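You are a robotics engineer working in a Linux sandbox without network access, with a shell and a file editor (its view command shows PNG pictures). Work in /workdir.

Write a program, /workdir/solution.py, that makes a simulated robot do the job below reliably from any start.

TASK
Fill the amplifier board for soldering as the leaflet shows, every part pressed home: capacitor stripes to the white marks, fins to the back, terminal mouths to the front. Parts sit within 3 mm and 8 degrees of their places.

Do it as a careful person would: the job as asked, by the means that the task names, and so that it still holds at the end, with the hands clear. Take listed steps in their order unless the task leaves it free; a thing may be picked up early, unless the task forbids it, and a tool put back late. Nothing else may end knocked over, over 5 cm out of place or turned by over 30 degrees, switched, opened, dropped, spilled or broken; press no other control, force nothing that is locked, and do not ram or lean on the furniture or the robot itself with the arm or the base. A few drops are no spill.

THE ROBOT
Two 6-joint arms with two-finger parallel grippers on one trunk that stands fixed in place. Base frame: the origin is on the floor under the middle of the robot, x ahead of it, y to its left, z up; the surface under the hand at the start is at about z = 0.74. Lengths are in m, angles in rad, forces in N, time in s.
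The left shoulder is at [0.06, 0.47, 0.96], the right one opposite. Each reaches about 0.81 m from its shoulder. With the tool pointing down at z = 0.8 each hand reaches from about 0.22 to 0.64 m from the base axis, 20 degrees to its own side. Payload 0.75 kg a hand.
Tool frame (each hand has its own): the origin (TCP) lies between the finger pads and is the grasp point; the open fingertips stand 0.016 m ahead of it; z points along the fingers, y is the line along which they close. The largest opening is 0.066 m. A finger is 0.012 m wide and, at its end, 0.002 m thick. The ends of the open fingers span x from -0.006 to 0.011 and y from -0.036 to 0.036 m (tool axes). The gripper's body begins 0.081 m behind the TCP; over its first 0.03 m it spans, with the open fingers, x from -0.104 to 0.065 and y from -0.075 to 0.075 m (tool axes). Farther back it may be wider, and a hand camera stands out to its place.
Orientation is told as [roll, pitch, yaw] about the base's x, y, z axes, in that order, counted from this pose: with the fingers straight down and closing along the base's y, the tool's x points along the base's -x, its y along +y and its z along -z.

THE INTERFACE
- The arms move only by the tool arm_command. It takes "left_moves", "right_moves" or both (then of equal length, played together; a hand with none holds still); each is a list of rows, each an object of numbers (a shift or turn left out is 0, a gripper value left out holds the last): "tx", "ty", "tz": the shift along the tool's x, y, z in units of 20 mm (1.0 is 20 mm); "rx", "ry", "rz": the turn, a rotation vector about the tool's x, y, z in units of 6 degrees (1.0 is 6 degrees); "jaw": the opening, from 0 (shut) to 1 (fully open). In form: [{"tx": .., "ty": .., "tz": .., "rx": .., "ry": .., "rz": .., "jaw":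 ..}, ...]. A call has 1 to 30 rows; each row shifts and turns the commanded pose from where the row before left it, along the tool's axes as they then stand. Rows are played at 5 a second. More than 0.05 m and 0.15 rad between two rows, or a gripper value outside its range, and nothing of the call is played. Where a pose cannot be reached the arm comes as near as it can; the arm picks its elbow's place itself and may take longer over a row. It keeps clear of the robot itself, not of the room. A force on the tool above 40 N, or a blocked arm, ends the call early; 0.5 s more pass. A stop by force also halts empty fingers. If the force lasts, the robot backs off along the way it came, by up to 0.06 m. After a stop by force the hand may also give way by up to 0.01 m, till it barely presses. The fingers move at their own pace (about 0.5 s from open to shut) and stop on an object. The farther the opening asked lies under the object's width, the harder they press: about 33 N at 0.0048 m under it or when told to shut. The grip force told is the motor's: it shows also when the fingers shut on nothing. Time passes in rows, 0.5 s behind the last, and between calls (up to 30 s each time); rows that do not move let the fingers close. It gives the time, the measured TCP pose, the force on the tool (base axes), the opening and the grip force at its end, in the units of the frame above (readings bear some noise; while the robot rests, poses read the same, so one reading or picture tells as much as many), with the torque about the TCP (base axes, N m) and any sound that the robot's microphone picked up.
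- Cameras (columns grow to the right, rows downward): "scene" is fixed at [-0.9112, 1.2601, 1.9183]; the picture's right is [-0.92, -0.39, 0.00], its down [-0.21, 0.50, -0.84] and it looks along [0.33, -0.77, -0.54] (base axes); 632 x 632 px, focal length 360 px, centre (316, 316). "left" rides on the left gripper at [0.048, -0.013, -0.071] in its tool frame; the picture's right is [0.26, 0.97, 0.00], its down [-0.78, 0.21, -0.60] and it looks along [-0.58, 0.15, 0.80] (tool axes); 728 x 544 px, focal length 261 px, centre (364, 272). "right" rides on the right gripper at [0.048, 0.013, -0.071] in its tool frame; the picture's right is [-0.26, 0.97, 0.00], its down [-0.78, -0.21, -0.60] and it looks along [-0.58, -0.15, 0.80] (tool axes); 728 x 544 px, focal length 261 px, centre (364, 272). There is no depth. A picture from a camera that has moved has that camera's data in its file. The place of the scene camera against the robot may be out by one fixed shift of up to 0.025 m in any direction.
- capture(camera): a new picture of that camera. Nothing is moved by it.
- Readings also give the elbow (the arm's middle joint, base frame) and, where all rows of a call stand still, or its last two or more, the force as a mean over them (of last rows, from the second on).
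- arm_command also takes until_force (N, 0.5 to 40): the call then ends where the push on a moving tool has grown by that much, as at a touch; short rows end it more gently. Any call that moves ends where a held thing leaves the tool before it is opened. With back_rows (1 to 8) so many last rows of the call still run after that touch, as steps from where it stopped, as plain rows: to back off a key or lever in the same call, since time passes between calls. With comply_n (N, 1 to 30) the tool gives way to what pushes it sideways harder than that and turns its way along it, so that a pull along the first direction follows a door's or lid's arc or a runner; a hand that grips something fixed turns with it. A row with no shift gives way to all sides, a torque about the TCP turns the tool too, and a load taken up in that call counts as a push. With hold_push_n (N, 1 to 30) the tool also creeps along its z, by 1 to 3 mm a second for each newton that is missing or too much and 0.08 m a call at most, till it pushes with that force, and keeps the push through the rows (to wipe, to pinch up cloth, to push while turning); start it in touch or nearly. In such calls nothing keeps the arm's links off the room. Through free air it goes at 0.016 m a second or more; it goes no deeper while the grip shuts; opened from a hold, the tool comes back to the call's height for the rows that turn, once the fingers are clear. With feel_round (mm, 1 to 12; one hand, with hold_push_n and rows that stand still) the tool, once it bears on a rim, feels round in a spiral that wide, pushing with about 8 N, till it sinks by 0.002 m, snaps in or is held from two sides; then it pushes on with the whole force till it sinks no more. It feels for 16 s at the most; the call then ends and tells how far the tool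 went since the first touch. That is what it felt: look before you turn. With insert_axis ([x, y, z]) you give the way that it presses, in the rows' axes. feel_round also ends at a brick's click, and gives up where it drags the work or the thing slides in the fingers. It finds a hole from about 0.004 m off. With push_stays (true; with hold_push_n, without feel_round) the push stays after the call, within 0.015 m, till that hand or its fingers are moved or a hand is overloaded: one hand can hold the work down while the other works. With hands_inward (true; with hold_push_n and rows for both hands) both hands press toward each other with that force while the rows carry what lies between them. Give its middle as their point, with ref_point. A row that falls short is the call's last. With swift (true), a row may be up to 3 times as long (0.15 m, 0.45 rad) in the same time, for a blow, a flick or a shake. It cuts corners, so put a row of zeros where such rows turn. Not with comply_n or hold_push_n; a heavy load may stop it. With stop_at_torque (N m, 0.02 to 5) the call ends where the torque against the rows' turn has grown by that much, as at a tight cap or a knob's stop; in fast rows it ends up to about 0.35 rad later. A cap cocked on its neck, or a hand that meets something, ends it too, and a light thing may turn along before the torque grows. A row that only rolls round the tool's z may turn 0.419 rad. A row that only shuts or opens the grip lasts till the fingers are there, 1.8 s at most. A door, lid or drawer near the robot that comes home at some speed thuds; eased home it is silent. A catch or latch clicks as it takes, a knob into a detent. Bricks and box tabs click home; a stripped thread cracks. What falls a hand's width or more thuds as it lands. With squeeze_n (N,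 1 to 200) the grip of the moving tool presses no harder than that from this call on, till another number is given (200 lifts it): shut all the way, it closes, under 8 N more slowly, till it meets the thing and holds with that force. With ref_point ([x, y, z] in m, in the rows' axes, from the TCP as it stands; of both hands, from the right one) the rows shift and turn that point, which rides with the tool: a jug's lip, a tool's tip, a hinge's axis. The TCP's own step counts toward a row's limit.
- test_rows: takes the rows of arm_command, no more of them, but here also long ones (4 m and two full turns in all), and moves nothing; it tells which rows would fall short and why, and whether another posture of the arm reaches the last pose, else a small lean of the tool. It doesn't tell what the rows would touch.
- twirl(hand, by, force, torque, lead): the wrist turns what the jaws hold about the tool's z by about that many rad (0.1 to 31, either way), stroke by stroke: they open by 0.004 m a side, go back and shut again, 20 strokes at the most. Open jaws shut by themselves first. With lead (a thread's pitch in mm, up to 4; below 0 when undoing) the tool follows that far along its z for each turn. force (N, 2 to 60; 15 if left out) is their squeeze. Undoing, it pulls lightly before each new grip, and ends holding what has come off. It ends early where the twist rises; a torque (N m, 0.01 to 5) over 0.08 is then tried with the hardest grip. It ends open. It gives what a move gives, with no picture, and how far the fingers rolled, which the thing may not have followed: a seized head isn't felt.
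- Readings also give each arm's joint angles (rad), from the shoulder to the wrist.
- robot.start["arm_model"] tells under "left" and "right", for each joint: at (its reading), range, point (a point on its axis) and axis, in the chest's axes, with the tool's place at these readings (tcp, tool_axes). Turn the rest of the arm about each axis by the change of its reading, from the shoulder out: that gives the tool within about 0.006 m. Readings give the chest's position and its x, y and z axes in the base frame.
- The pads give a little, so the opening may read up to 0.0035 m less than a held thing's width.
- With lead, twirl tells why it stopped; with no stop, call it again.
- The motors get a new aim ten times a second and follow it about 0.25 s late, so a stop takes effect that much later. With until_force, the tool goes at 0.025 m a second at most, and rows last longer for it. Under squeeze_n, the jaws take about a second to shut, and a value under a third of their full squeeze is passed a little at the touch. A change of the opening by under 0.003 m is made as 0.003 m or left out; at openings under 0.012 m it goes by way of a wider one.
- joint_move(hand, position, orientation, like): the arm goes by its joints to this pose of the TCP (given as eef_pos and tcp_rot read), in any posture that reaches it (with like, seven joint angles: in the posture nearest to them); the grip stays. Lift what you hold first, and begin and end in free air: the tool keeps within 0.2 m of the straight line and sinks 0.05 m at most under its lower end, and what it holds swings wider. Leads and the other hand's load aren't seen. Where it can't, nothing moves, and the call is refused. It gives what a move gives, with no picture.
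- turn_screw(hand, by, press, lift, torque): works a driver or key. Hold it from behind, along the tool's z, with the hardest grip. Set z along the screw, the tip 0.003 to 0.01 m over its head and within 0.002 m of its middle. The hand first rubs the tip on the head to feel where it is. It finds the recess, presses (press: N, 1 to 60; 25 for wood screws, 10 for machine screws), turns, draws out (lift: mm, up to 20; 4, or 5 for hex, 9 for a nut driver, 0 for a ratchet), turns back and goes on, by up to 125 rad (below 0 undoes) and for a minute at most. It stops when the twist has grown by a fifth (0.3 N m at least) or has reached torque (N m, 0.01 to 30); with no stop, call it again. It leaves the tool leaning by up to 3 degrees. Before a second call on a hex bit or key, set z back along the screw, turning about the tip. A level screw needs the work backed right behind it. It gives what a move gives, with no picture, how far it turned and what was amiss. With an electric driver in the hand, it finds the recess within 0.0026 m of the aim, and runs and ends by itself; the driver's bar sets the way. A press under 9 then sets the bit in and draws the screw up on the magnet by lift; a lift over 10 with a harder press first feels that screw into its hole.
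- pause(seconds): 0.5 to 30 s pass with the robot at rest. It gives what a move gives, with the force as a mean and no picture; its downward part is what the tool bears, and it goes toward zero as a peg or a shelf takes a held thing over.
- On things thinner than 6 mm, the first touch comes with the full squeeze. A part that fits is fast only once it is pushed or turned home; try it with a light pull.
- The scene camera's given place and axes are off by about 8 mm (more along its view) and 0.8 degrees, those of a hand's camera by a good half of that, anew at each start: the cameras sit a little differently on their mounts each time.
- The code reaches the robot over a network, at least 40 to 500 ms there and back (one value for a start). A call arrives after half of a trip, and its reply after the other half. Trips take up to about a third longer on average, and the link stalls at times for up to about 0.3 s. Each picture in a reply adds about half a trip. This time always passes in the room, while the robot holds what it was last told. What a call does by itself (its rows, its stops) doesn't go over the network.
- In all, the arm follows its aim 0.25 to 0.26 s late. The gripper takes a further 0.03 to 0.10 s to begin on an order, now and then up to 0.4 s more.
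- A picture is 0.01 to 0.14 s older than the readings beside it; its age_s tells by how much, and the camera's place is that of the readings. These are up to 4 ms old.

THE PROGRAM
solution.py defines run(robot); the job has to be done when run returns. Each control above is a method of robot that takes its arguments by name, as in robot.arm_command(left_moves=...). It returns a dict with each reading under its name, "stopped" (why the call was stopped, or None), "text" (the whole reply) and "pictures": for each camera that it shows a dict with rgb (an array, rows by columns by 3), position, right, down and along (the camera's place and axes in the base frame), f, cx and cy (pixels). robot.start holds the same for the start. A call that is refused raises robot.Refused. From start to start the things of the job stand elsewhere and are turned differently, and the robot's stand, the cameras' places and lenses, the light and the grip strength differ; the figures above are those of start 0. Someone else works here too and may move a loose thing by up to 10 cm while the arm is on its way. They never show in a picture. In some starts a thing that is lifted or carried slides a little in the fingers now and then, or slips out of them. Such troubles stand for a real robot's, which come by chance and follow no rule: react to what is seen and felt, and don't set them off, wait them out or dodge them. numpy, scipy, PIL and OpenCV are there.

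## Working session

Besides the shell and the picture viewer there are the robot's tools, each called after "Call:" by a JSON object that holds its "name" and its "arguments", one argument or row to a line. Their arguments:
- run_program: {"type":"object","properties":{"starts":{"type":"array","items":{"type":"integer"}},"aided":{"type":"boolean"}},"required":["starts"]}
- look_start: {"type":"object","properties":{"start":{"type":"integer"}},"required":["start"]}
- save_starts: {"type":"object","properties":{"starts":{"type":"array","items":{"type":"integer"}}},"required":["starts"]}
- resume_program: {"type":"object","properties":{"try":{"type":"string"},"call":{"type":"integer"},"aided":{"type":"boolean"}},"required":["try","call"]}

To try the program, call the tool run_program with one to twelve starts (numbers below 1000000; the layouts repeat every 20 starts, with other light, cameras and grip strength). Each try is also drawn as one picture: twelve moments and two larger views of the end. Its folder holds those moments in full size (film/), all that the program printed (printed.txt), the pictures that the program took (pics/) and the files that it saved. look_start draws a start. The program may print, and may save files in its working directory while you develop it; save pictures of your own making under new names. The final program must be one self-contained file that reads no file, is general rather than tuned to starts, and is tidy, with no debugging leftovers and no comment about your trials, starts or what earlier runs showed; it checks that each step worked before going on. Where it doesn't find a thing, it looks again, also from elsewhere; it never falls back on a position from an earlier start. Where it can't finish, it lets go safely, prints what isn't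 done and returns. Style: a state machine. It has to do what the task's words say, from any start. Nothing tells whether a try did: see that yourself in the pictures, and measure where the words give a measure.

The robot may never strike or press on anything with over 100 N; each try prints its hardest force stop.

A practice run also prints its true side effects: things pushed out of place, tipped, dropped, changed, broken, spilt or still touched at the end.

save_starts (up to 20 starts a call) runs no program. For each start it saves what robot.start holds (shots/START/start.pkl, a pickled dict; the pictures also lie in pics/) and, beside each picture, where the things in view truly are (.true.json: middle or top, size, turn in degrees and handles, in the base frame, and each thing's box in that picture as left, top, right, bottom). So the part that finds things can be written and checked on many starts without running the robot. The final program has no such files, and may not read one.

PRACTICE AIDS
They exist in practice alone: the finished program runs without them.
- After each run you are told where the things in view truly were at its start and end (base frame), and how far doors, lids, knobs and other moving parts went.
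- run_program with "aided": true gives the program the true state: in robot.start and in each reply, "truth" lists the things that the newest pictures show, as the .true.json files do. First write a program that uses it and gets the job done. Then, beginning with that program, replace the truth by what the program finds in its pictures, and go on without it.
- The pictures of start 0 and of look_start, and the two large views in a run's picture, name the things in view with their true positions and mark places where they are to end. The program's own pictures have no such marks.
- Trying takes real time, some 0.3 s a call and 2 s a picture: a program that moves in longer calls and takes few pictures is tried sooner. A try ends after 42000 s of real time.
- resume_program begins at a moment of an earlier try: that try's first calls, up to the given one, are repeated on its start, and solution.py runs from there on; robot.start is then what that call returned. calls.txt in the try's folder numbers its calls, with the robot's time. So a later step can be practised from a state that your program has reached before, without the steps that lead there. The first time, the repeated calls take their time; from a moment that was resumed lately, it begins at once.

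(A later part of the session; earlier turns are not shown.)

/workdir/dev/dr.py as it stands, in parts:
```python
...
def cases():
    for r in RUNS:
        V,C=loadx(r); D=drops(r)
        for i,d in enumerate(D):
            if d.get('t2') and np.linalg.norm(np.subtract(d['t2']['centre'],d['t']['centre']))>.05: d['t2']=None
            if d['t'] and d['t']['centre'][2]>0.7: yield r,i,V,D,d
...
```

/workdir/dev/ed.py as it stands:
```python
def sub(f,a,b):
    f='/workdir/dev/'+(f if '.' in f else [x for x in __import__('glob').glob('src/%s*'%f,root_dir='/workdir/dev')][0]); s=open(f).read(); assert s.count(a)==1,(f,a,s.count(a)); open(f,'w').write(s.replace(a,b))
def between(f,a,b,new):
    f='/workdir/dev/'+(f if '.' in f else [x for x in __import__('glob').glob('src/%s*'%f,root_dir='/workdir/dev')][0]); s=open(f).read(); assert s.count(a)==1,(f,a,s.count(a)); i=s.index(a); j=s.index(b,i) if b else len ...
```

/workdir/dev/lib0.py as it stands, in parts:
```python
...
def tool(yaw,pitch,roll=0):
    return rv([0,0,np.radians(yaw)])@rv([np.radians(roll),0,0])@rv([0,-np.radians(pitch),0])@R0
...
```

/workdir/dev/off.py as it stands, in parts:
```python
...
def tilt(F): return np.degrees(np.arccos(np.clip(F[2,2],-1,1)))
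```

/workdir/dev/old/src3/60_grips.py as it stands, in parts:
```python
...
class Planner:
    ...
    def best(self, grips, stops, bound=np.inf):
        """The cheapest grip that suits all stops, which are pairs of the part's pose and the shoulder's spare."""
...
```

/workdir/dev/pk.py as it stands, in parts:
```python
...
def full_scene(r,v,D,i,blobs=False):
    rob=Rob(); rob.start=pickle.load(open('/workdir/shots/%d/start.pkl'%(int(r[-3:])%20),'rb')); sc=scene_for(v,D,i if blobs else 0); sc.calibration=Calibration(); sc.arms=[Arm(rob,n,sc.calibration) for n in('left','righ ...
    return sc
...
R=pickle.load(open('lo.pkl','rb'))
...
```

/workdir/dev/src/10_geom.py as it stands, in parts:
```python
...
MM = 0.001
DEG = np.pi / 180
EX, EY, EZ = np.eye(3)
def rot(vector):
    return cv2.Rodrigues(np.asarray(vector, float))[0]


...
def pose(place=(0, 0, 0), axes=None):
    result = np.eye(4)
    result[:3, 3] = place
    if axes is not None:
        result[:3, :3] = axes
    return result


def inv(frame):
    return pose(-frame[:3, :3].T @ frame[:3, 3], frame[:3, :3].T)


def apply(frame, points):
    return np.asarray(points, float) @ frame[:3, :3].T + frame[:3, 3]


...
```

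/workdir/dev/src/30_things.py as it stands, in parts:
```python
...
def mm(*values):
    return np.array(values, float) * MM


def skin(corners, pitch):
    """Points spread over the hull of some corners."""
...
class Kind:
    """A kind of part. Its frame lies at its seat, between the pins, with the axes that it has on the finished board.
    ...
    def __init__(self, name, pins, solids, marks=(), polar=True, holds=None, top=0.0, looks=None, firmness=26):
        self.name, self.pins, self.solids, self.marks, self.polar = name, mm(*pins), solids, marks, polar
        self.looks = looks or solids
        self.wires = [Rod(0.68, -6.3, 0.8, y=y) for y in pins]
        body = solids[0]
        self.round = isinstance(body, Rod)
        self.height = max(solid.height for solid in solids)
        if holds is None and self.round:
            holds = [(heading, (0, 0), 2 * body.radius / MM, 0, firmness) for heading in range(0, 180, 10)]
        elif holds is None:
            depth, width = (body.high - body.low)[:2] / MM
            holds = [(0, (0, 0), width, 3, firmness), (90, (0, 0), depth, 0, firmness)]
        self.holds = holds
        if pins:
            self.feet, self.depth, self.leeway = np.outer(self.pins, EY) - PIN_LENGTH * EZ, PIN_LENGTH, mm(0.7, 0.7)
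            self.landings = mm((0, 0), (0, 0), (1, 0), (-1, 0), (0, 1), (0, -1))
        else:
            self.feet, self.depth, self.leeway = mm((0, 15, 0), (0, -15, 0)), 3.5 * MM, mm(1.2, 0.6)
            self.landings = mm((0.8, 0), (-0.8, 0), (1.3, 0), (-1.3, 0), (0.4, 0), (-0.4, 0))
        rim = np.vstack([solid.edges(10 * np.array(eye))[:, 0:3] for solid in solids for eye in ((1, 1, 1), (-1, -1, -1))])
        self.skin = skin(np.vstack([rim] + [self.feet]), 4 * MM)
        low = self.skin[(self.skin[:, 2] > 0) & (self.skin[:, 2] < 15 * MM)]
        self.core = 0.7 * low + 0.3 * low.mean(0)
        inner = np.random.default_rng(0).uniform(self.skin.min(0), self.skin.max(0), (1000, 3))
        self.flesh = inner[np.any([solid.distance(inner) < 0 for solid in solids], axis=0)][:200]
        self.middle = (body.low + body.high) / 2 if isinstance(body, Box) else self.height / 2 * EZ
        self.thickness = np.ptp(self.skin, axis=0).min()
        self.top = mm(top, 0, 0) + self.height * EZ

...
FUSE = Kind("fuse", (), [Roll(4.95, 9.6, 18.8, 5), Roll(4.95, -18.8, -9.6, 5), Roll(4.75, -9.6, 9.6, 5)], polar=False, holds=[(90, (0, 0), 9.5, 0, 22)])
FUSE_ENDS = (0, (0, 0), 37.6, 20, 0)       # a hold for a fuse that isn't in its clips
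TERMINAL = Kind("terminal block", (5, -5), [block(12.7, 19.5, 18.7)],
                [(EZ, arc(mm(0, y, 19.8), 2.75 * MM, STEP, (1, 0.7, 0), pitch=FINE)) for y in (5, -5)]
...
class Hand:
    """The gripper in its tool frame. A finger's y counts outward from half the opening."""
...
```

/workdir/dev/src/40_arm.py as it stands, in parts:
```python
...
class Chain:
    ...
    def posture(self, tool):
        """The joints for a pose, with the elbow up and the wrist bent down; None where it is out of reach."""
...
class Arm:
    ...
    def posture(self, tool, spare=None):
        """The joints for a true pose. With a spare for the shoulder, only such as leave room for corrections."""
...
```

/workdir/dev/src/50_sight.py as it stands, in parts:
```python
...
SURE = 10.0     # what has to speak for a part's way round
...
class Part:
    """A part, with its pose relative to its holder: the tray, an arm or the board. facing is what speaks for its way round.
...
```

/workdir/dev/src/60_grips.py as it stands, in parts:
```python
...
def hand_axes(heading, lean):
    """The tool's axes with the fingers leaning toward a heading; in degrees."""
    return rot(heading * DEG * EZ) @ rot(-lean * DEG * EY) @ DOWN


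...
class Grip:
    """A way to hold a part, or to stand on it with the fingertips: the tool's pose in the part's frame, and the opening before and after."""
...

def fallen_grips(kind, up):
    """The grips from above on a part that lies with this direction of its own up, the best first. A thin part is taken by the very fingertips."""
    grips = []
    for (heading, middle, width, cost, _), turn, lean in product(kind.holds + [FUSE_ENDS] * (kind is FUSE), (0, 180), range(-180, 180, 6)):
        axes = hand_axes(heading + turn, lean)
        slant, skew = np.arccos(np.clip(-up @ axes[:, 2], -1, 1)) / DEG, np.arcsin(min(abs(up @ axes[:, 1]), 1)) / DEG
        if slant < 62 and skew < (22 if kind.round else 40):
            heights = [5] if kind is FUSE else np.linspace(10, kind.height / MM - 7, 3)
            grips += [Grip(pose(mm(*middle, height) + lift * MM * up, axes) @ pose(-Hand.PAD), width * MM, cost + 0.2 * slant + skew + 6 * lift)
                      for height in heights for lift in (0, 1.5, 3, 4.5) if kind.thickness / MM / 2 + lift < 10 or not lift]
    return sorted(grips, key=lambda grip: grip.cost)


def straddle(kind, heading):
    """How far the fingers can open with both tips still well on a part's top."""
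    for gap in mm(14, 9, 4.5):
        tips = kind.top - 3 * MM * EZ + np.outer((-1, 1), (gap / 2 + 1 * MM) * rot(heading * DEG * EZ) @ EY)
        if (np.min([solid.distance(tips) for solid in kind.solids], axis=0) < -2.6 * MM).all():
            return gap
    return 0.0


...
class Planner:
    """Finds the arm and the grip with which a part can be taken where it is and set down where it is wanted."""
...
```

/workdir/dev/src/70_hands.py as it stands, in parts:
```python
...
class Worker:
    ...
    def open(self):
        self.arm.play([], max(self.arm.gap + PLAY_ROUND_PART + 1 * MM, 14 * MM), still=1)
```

```bash
cd /workdir/dev; cat > /tmp/e.py <<'E'
from ed import *
between('60',"def fallen_grips(","def straddle(",'''def fallen_grips(kind, up):
    """The grips from above on a part that lies with this direction of its own up, the best first: by its sides, or else by its ends."""
    low, high = kind.skin.min(0), kind.skin.max(0)
    heights = [kind.middle[2]] if kind is FUSE else np.linspace(7 * MM, kind.height - 5 * MM, 3)
    holds = [(rot(heading * DEG * EZ), mm(*middle, 0) + height * EZ, width * MM, min(cost, 15)) for heading, middle, width, cost, _ in kind.holds
             for height in heights if kind.round or heading % 90 == 0]
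    holds.append((np.eye(3), kind.middle, high[1] - low[1], 15) if kind is FUSE else (rot(90 * DEG * EX), (low + high) / 2 * EZ, high[2] - low[2], 45))
    grips = []
    for (across, pad, width, cost), turn, lean in product(holds, (0, 180), range(-180, 180, 6)):
        axes = across @ hand_axes(turn, lean)
        slant, skew = np.arccos(np.clip(-up @ axes[:, 2], -1, 1)) / DEG, np.arcsin(min(abs(up @ axes[:, 1]), 1)) / DEG
        if slant < 65 and skew < 40:
            grips += [Grip(pose(pad + lift * MM * up, axes) @ pose(-Hand.PAD), width, cost + 0.2 * slant + 0.7 * skew + 4 * lift, opening=width + 6 * MM)
                      for lift in (0, 2, 4)]
    return sorted(grips, key=lambda grip: grip.cost)


''')
sub('30',"        self.thickness = np.ptp(self.skin, axis=0).min()\n","")
between('30',"FUSE_ENDS = ","TERMINAL = Kind(","")
E
./py /tmp/e.py; cat > /tmp/a.py <<'E'
from pk import *
L=[l.split() for l in open('/tmp/pk.txt')]; sel=[(l[0],int(l[1])) for l in L if l[-2].isdigit() and int(l[-2])<10]
CS=[c for c in cases() if (c[0][-3:],c[1]) in sel]
def job(j):
    r,i,V,D,d=CS[j]; k=KINDS[d['kind']]; F=R[(r,i)]; sc=full_scene(r,V[d['v2']-1],D,i); p=Part(k,WORLD,F,SURE,True); pl=Planner(sc,p); arm=sc.arms[int(F[1,3]<0)]; best=np.full((2,2),-99.)
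    for g in fallen_grips(k,F[2,:3])[::1+3*k.round]:
        room=pl.room(arm,g,F)*1e3; e=int(abs(g.tool[2,1])>.5)
        best[e,0]=max(best[e,0],room)
        if arm.posture(F@g.tool,0.03) is not None: best[e,1]=max(best[e,1],room)
    return '%s %d %s %s t%.0f pins%.0f: %s'%(r[-3:],i,k.name[:4],(apply(inv(sc.tray.frame),F[:3,3])*1e3).astype(int),tilt(F),np.degrees(np.arctan2(-F[1,2],-F[0,2])),best.round(1).ravel())
print('\n'.join(Pool(2).map(job,range(len(CS)),1)))
E
./py /tmp/a.py
```

```text
210 1 rela [ 109 -171    5] t55 pins14: [ -5.1  -5.1 -99.  -99. ]
210 2 slim [-29 198   6] t91 pins-90: [2.6 2.6 4.  4. ]
210 3 slim [ -35 -136   50] t99 pins-155: [ -0.1  -0.1 -99.  -99. ]
210 4 medi [ 30 181   8] t91 pins170: [  3.3   3.  -99.  -99. ]
210 5 tran [ 75 -17  18] t139 pins-167: [-99. -99. -99. -99.]
210 7 big  [ 66 127  15] t91 pins153: [  0.1  -1.5 -99.  -99. ]
211 5 tran [ 98 248  17] t90 pins150: [  4.    3.8 -99.  -99. ]
211 7 big  [ 79 163  14] t91 pins-169: [  4.   4. -99. -99.]
212 0 fuse [-93  63   3] t76 pins179: [  3.4   2.9 -99.  -99. ]
212 1 rela [  28 -180    6] t90 pins123: [ -0.1 -99.    4.    4. ]
212 3 resi [  98 -163    4] t90 pins-57: [-99.  -99.   -5.8  -5.8]
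212 5 tran [ 52 169  17] t90 pins176: [-10.5 -10.6 -99.  -99. ]
212 6 tran [ 77 -58  13] t90 pins-177: [ -4. -99. -99. -99.]
213 1 rela [  41 -305    6] t90 pins99: [-2.3 -2.3  4.   4. ]
213 7 tran [ 114 -152   13] t90 pins-138: [  4.   4. -99. -99.]
214 4 medi [ 36 183   8] t91 pins-118: [4.  4.  1.6 1.4]
214 5 medi [  60 -164    8] t91 pins172: [0.5 0.  1.4 1.1]
214 7 tran [ 97 -99   2] t89 pins179: [ -5.6 -99.  -99.  -99. ]
214 8 big  [ 43 317  14] t90 pins84: [4. 4. 4. 4.]
214 9 big  [ 80 161  14] t90 pins-167: [  4.   4. -99. -99.]
215 1 rela [  39 -305   12] t91 pins59: [0.4 0.4 4.  4. ]
215 3 resi [-47 169   4] t90 pins2: [1. 1. 4. 4.]
215 8 big  [167 112   7] t90 pins91: [-99. -99. -99. -99.]
216 1 term [ -39 -243    6] t91 pins-129: [4. 4. 4. 4.]
216 4 resi [ 31 226   4] t48 pins-11: [  3.3   1.6 -99.  -99. ]
217 2 tran [102 241  13] t90 pins-179: [ -0.9  -0.9 -99.  -99. ]
217 3 tran [ 105 -151   13] t91 pins-179: [ -0.4  -0.4 -99.  -99. ]
217 5 big  [100 118  14] t90 pins168: [  4.   4. -99. -99.]
```

```bash
cd /workdir/dev && wc -l src/* && cat mk.sh && cat src/00_head* src/10_geom*
```

```text
    12 src/00_head.py
    54 src/10_geom.py
   290 src/20_edges.py
   232 src/30_things.py
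   323 src/40_arm.py
   287 src/50_sight.py
   120 src/55_fallen.py
   242 src/60_grips.py
   259 src/70_hands.py
   397 src/80_job.py
  2216 total
#!/bin/bash
cd /workdir/dev; cat src/*.py "$@" > ../solution.py; cd ..; python3 -c "import solution"
"""Fill the amplifier board as the leaflet shows."""
from enum import Enum, auto
from functools import lru_cache, partial
from itertools import product

import cv2
import numpy as np
from scipy import ndimage
from scipy.optimize import linear_sum_assignment
from scipy.spatial import ConvexHull
from scipy.spatial.transform import Rotation

# ---------------------------------------------------------------- geometry

MM = 0.001
DEG = np.pi / 180
EX, EY, EZ = np.eye(3)


def rot(vector):
    return cv2.Rodrigues(np.asarray(vector, float))[0]


def rotvec(matrix):
    return Rotation.from_matrix(matrix).as_rotvec()


def pose(place=(0, 0, 0), axes=None):
    result = np.eye(4)
    result[:3, 3] = place
    if axes is not None:
        result[:3, :3] = axes
    return result


def inv(frame):
    return pose(-frame[:3, :3].T @ frame[:3, 3], frame[:3, :3].T)


def apply(frame, points):
    return np.asarray(points, float) @ frame[:3, :3].T + frame[:3, 3]


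def nudged(frame, step):
    """The frame shifted by step[:3] and turned about its origin by step[3:], in the parent's axes."""
    return pose(frame[:3, 3] + step[:3], rot(step[3:]) @ frame[:3, :3])


def raised(frame, height):
    return pose(frame[:3, 3] + height * EZ, frame[:3, :3])


def difference(frame, other):
    """The step that nudges other into frame."""
    return np.r_[frame[:3, 3] - other[:3, 3], rotvec(frame[:3, :3] @ other[:3, :3].T)]


def spread(shift, turn):
    """A covariance for a pose from the standard deviations of its shift and turn."""
    return np.diag(np.r_[np.ones(3) * shift, np.ones(3) * turn] ** 2)


def unit(vector):
    return vector / np.maximum(np.linalg.norm(vector, axis=-1, keepdims=True), 1e-12)
```

```bash
cd /workdir/dev && cat src/30_things*
```

```text
# ---------------------------------------------------------------- the things of the job (sizes in mm)

BENCH = 0.74
WHITE, DARK = (1, 0.3, 1), (-1, -1, -1)
GREEN, BLUE, PINK = range(3)
FINE = 0.8 * MM
PIN_LENGTH = 7 * MM
HALF_TURN = pose(axes=rot(np.pi * EZ))


def mm(*values):
    return np.array(values, float) * MM


def skin(corners, pitch):
    """Points spread over the hull of some corners."""
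    points = []
    for a, b, c in corners[ConvexHull(corners).simplices]:
        count = int(np.ceil(2 * np.linalg.norm([a - b, b - c, c - a], axis=1).max() / pitch))
        points += [a + (b - a) * i / count + (c - a) * j / count for i in range(count + 1) for j in range(count + 1 - i)]
    points = np.vstack([corners, points])
    return points[np.unique(np.floor(points / pitch), axis=0, return_index=True)[1]]


def patch(centre, u, v, mix):
    """The rim of a rectangle with the half sides u and v."""
    return np.vstack([segment(centre + p - q, centre + p + q, -unit(p), STEP, mix, FINE) for p, q in ((u, v), (-u, v), (v, u), (-v, u))])


class Kind:
    """A kind of part. Its frame lies at its seat, between the pins, with the axes that it has on the finished board.

    marks are pairs of a surface's normal and edges on that surface; a polar part fits only one way round.
    feet are the points that touch first; from there it has depth to go. top is where the fingertips press it home.
    holds tell how the fingers may close on it: the hand's heading in degrees, the middle, the width, a cost, and the push it bears.
    leeway is how far beside its seat it may land; landings are the aims of one try after another, across and along the closing line.
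    """

    def __init__(self, name, pins, solids, marks=(), polar=True, holds=None, top=0.0, looks=None, firmness=26):
        self.name, self.pins, self.solids, self.marks, self.polar = name, mm(*pins), solids, marks, polar
        self.looks = looks or solids
        self.wires = [Rod(0.68, -6.3, 0.8, y=y) for y in pins]
        body = solids[0]
        self.round = isinstance(body, Rod)
        self.height = max(solid.height for solid in solids)
        if holds is None and self.round:
            holds = [(heading, (0, 0), 2 * body.radius / MM, 0, firmness) for heading in range(0, 180, 10)]
        elif holds is None:
            depth, width = (body.high - body.low)[:2] / MM
            holds = [(0, (0, 0), width, 3, firmness), (90, (0, 0), depth, 0, firmness)]
        self.holds = holds
        if pins:
            self.feet, self.depth, self.leeway = np.outer(self.pins, EY) - PIN_LENGTH * EZ, PIN_LENGTH, mm(0.7, 0.7)
            self.landings = mm((0, 0), (0, 0), (1, 0), (-1, 0), (0, 1), (0, -1))
        else:
            self.feet, self.depth, self.leeway = mm((0, 15, 0), (0, -15, 0)), 3.5 * MM, mm(1.2, 0.6)
            self.landings = mm((0.8, 0), (-0.8, 0), (1.3, 0), (-1.3, 0), (0.4, 0), (-0.4, 0))
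        rim = np.vstack([solid.edges(10 * np.array(eye))[:, 0:3] for solid in solids for eye in ((1, 1, 1), (-1, -1, -1))])
        self.skin = skin(np.vstack([rim] + [self.feet]), 4 * MM)
        low = self.skin[(self.skin[:, 2] > 0) & (self.skin[:, 2] < 15 * MM)]
        self.core = 0.7 * low + 0.3 * low.mean(0)
        inner = np.random.default_rng(0).uniform(self.skin.min(0), self.skin.max(0), (1000, 3))
        self.flesh = inner[np.any([solid.distance(inner) < 0 for solid in solids], axis=0)][:200]
        self.middle = (body.low + body.high) / 2 if isinstance(body, Box) else self.height / 2 * EZ
        self.top = mm(top, 0, 0) + self.height * EZ

    def outline(self, eye):
        """The edges that an eye in the part's frame sees."""
        rows = [solid.edges(eye, pitch=FINE, creases=not (self.round and self.polar)) for solid in self.looks]
        rows += [sides[np.abs(sides[:, 5]) > 0.5] for sides in (wire.edges(eye, pitch=FINE) for wire in self.wires)]
        rows += [edges for normal, edges in self.marks if unit(eye - edges[0, 0:3]) @ normal > 0.33]
        rows = np.vstack(rows)
        return rows[unhidden(eye, rows[:, 0:3], [(np.eye(4), self.looks)], -0.4 * MM)]


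def capacitor(name, pitch, radius, height, lid):
    top, stripe, bright = mm(0, 0, height + 0.05), 33 * DEG, (1, 1, 0.5)
    marks = [(EZ, arc(top, lid * MM, STEP, bright, (np.pi / 2 + 0.7, 2.5 * np.pi - 0.7), FINE))]
    for side in (-1, 1):
        outward = np.array([side * np.sin(stripe), np.cos(stripe), 0])
        inward, spoke = side * np.cross(EZ, outward), unit(np.array([1.0, side, 0])) * 0.87 * lid * MM
        marks += [(EZ, segment(top + outward * lid * MM, top + outward * (radius - 0.6) * MM, inward, STEP, bright, FINE)),
                  (outward, segment((outward * radius + 2 * EZ) * MM, (outward * radius + (height - 1) * EZ) * MM, inward, STEP, bright, FINE)),
                  (EZ, segment(top - spoke, top + spoke, np.cross(EZ, spoke), LINE, DARK, FINE))]
    return Kind(name, (pitch / 2, -pitch / 2), [Rod(radius - 0.1, 0.4, height - 0.0005 * height ** 2)], marks)


def block(depth, width, height):
    return Box((-depth / 2, -width / 2, 0), (depth / 2, width / 2, height))


def winding(radius, bottom, top):
    """The marks where a coil's copper meets its dark flanges."""
    marks = []
    for angle in np.arange(0, 360, 15) * DEG:
        for height, inward in ((bottom, EZ), (top, -EZ)):
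            edges = arc(height * MM * EZ, radius * MM, STEP, (1, 0.2, -0.6), (angle - 7.5 * DEG, angle + 7.5 * DEG), FINE)
            edges[:, 6:9] = inward
            marks.append((rot(angle * EZ) @ EX, edges))
    return marks


FUSE = Kind("fuse", (), [Roll(4.95, 9.6, 18.8, 5), Roll(4.95, -18.8, -9.6, 5), Roll(4.75, -9.6, 9.6, 5)], polar=False, holds=[(90, (0, 0), 9.5, 0, 22)])
TERMINAL = Kind("terminal block", (5, -5), [block(12.7, 19.5, 18.7)],
                [(EZ, arc(mm(0, y, 19.8), 2.75 * MM, STEP, (1, 0.7, 0), pitch=FINE)) for y in (5, -5)]
                + [(-EX, patch(mm(-6.35, y, 6), mm(0, 3.2, 0), mm(0, 0, 3.6), (0, -0.3, -1))) for y in (5, -5)])
RELAY = Kind("relay", (11, -4, -11), [block(12.5, 28.6, 25)], [(EZ, patch(mm(0, 11.4, 25.15), mm(5, 0, 0), mm(0, 1.5, 0), DARK))])
RECTIFIER = Kind("rectifier", (12.5, 2.5, -5, -12.5), [Box((-2.8, -15, 0), (2.8, 11, 20.9)), Box((-2.8, 11, 0), (2.8, 15, 17))],
                 holds=[(90, (0, 0), 5.6, 0, 26), (0, (0, 0), 30, 25, 26)])
COIL = Kind("coil", (6, -6), [Rod(8.85, 0, 21.1)], winding(8.85, 3.7, 17.9), polar=False, firmness=18)
RESISTOR = Kind("resistor", (4.5, -4.5), [block(9.85, 13.85, 26)], polar=False,
                holds=[(0, (0, 0), 13.85, 3, 26), (90, (0, 0), 9.85, 0, 26)] + [(side * 35.5, (0, 0), 16.95, 75, 14) for side in (-1, 1)])
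SLIM = capacitor("slim capacitor", 5.5, 6.5, 24, 4.25)
MEDIUM = capacitor("medium capacitor", 7.5, 9, 32.1, 5.9)
BIG = capacitor("big capacitor", 10, 15, 42.1, 9.95)
PACKAGE = Box((-2.5, -7.65, 0), (2.3, 7.65, 21.7))
TRANSISTOR = Kind("transistor", (5.5, 0, -5.5), [Box((2.3, -11.9, 0), (13.6, 11.9, 31.85)), PACKAGE],
                  [(-EX, carried(pose(mm(-3.7, 0, 16), rot(-np.pi / 2 * EY)), arc(np.zeros(3), 2.8 * MM, STEP, pitch=FINE)))], top=6,
                  holds=[(0, (4.5, 0), 23.8, 3, 26), (90, (5.55, 0), 16.1, 0, 26)] + [(side * 41, (6.6, -side), 25.3, 15, 22) for side in (-1, 1)],
                  looks=[PACKAGE, Box((2.3, -11.9, 0), (4.8, 11.9, 31.85))] + [Box((4.8, y - 0.85, 0), (13.6, y + 0.85, 31.85)) for y in np.linspace(-11.1, 11.1, 5)])
PINNED = (TERMINAL, RELAY, RECTIFIER, COIL, RESISTOR, SLIM, MEDIUM, TRANSISTOR, BIG)

# The leaflet's steps, each with its places on the amplifier board.
LEAFLET = (
    ((FUSE, -43, 113), (FUSE, -43, 62)),
    ((TERMINAL, -43, -82), (TERMINAL, -43, -117)),
    ((RELAY, 43, -112), (RECTIFIER, 0, 110)),
    ((COIL, 0, -108), (COIL, -43, -47)),
    ((RESISTOR, 0, -3), (RESISTOR, 0, 28), (RESISTOR, 0, -34), (RESISTOR, 0, -65)),
    ((SLIM, 0, 62), (SLIM, -43, -15)),
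    ((MEDIUM, 43, 23), (MEDIUM, -43, 18)),
    ((TRANSISTOR, 41, -20), (TRANSISTOR, 41, -64)),
    ((BIG, 43, 66), (BIG, 43, 113)),
)
FUSE_SEAT = mm(0, 0.25, 4.5)     # where a fuse lies in its clips, from the middle of their print


def print_of(kind, centre):
    """The white print and the holes of one place."""
    boxes = {FUSE: (17.7, 45.7), TERMINAL: (15.6, 22.5), RELAY: (15.7, 31.6), RECTIFIER: (8.6, 32.5), RESISTOR: (12.6, 16.6)}
    rings = {COIL: 10.75, SLIM: 8.25, MEDIUM: 10.75, BIG: 16.75}
    halved = kind.round and kind.polar
    if kind in boxes:
        rows = [rectangle(centre, mm(*boxes[kind]), LINE, WHITE)]
    elif halved:
        radius = rings[kind] * MM
        rows = [arc(centre, radius, LINE, WHITE, (np.pi + 0.1, 2 * np.pi - 0.1)), arc(centre, radius + 0.4 * MM, STEP, WHITE, (0, np.pi))]
        rows += [segment(centre + side * radius * EX, centre + side * mm(2.5, 0, 0), EY, STEP, WHITE) for side in (-1, 1)]
    elif kind.round:
        rows = [arc(centre, rings[kind] * MM, LINE, WHITE)]
    else:
        rows = [rectangle(centre + mm(9.05, 0, 0), mm(10.2, 27.5), STEP, WHITE), segment(centre + mm(-4.3, -13.3, 0), centre + mm(-4.3, 13.3, 0), EX, LINE, WHITE)]
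        rows += [segment(centre + mm(-4.3, y, 0), centre + mm(3.9, y, 0), EY, LINE, WHITE) for y in (-13.3, 13.3)]
    for y in kind.pins:
        rows.append(arc(centre + y * EY, 0.9 * MM, STEP, DARK))
        if y < 0 or not halved:
            rows.append(arc(centre + y * EY, 2.4 * MM, STEP, WHITE, pitch=2.5 * MM))
    return np.vstack(rows)


class Board:
    """The amplifier board in its holder; the frame lies on its top, on the middle row."""
    LEVEL = BENCH + 51.8 * MM
    PATCHES = ((GREEN, (-90, -165), (90, 165), -1), (GREEN, (-65, -140), (65, 140), 1))
    plate, face = Box((-64, -140, -6), (66, 140, -0.6)), Box((-64, -140, 0), (66, 140, 0))
    holder = [Box((-49, -160, -40), (51.5, 160, -34.5))] + [Box((-39.5, side * 134.5, -35), (42, side * 156, 4)) for side in (-1, 1)]
    clips = [Box((-50.5, y + side * 9.8, 0), (-35.5, y + side * 21.5, 14.5)) for _, _, y in LEAFLET[0] for side in (-1, 1)]
    solids = [plate] + holder + clips
    places = [print_of(kind, mm(x, y, 0)) for step in LEAFLET for kind, x, y in step]
    prints = [rows[:, 0:3] for rows in places] + [Box((-63, -30, 0), (-54, 135, 0)).corners]
    edges = np.vstack(places + [segment(mm(65.8, -138, 0), mm(65.8, 138, 0), -EX, STEP, (0, 1, -1), 4 * MM)])

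    @classmethod
    def outline(cls, eye):
        return cls.edges


class Tray:
    """The blue job board with its slotted strips and the fuses' cradles; the frame lies on the middle of its top."""
    LEVEL = BENCH + 12 * MM
    SIZE = mm(309, 798.6)
    ROWS, SLOT, TOP = (-75, 0, 75), (185, 375), 12.5
    CRADLES, CRADLE_SEAT = ((-105, 45), (-105, -45)), 6.4
    LEDGE = -156.2      # a transistor lands there with its pins past the front edge, and can stand on its heat sink
    FRONT = -155.0      # where the pins touch that edge
    PATCHES = ((BLUE, (-185, -430), (185, 430), -0.5), (BLUE, (-155, -400), (155, 400), 0.3), (PINK, (-155, -400), (155, 400), -1),
               *((PINK, (x - 15, side * 280 - 95), (x + 15, side * 280 + 95), 3) for x in ROWS for side in (-1, 1)))
    strips = [Box((x - 15, side * 185, 0), (x + 15, side * 375, 12.5)) for x in ROWS for side in (-1, 1)]
    posts = [Box((x + a * 5.5, y + b * 11.4, 0), (x + a * 10, y + b * 18.6, 11)) for x, y in CRADLES for a in (-1, 1) for b in (-1, 1)]
    slots = [Box((x - 1.4, side * 185, 12), (x + 1.4, side * 375, 12.5)) for x in ROWS for side in (-1, 1)]
    plate, apron = Box((-155, -400, -12), (155, 400, -0.6)), Box((-290, -500, -13), (168, 500, -12))
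    solids = [plate] + strips + posts
    surroundings = [Box((-400, -900, -60), (400, 900, -12)), Box((200, -260, -12), (400, 260, 330))]       # the bench and the leaflet
    border = rectangle(np.zeros(3), SIZE - 12.4 * MM, LINE, (1, 1, 0), 5 * MM)
    prints = np.split(border[:, 0:3], np.flatnonzero(np.diff(border[:, 6:9], axis=0).any(1)) + 1)
    edges = np.vstack([rectangle(np.zeros(3), SIZE, STEP, (-1, 0, 1), 5 * MM), border]
                      + [segment(mm(x + a * 1.42, side * 186, 12.5), mm(x + a * 1.42, side * 374, 12.5), a * EX, STEP, (1, 0.5, 0.5), 3 * MM)
                         for x in ROWS for side in (-1, 1) for a in (-1, 1)])

    @classmethod
    def outline(cls, eye):
        return np.vstack([cls.edges] + [strip.edges(eye, STEP, (1, 0, -0.7), pitch=2.5 * MM) for strip in cls.strips])


class Hand:
    """The gripper in its tool frame. A finger's y counts outward from half the opening."""
    OPENING, PAD, TIP = 66 * MM, mm(2.5, 0, 12), mm(5.5, 0, 17)
    FINGER = np.array([(-1.5, 0, 15.5), (6.5, 0.3, 17), (-1.5, 2, 15.5), (6.5, 2.2, 17), (-23.5, 6, -45), (-26, 7, -54), (-22, 7.5, -59), (17.6, 7.8, -59),
                       (25.2, 7.2, -52), (23.8, 6.4, -44.5), (16.6, 27.7, -58.4), (21.9, 21.1, -41.1), (25.2, 25.6, -44.9), (16.9, 21, -29),
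                       (-16.9, 21, -29), (-24, 26, -50)]) * MM
    LINES = (((-1.35, -0.11, 14.8), (-23.3, 6.04, -45.3), (1, 0, -0.3)), ((7.6, 1.0, 16.8), (16.9, 21.0, -29.0), (-1, -0.5, -0.3)))
    FINGER_SKIN = np.vstack([FINGER[:4], skin(FINGER, 4 * MM)])
    BODY = np.vstack([skin(Box(*box).corners, 10 * MM) for box in (((-25, -77, -110), (25, 77, -74)), ((-105, -29, -146), (30, 29, -98)),
                                                                   ((-30, -30, -215), (32, 30, -146)))])
    CAMERA = skin(Box((-9, -9, -19), (9, 9, 0)).corners, 4 * MM)

    @classmethod
    def points(cls, mount, *gaps):
        """Points on the surface of the whole hand, with the fingers at each of these openings."""
        fingers = [(cls.FINGER_SKIN + gap / 2 * EY) * (1, side, 1) for gap in gaps for side in (-1, 1)]
        return np.vstack(fingers + [cls.BODY, apply(mount, cls.CAMERA)])

    @classmethod
    def fingers(cls, gap):
        return [(cls.FINGER + gap / 2 * EY) * (1, side, 1) for side in (-1, 1)]

    @classmethod
    def outline(cls, gap):
        return np.vstack([segment((mm(*start) + gap / 2 * EY) * (1, side, 1), (mm(*end) + gap / 2 * EY) * (1, side, 1),
                                  np.multiply(inward, (1, side, 1)), STEP, DARK, MM) for start, end, inward in cls.LINES for side in (-1, 1)])
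```

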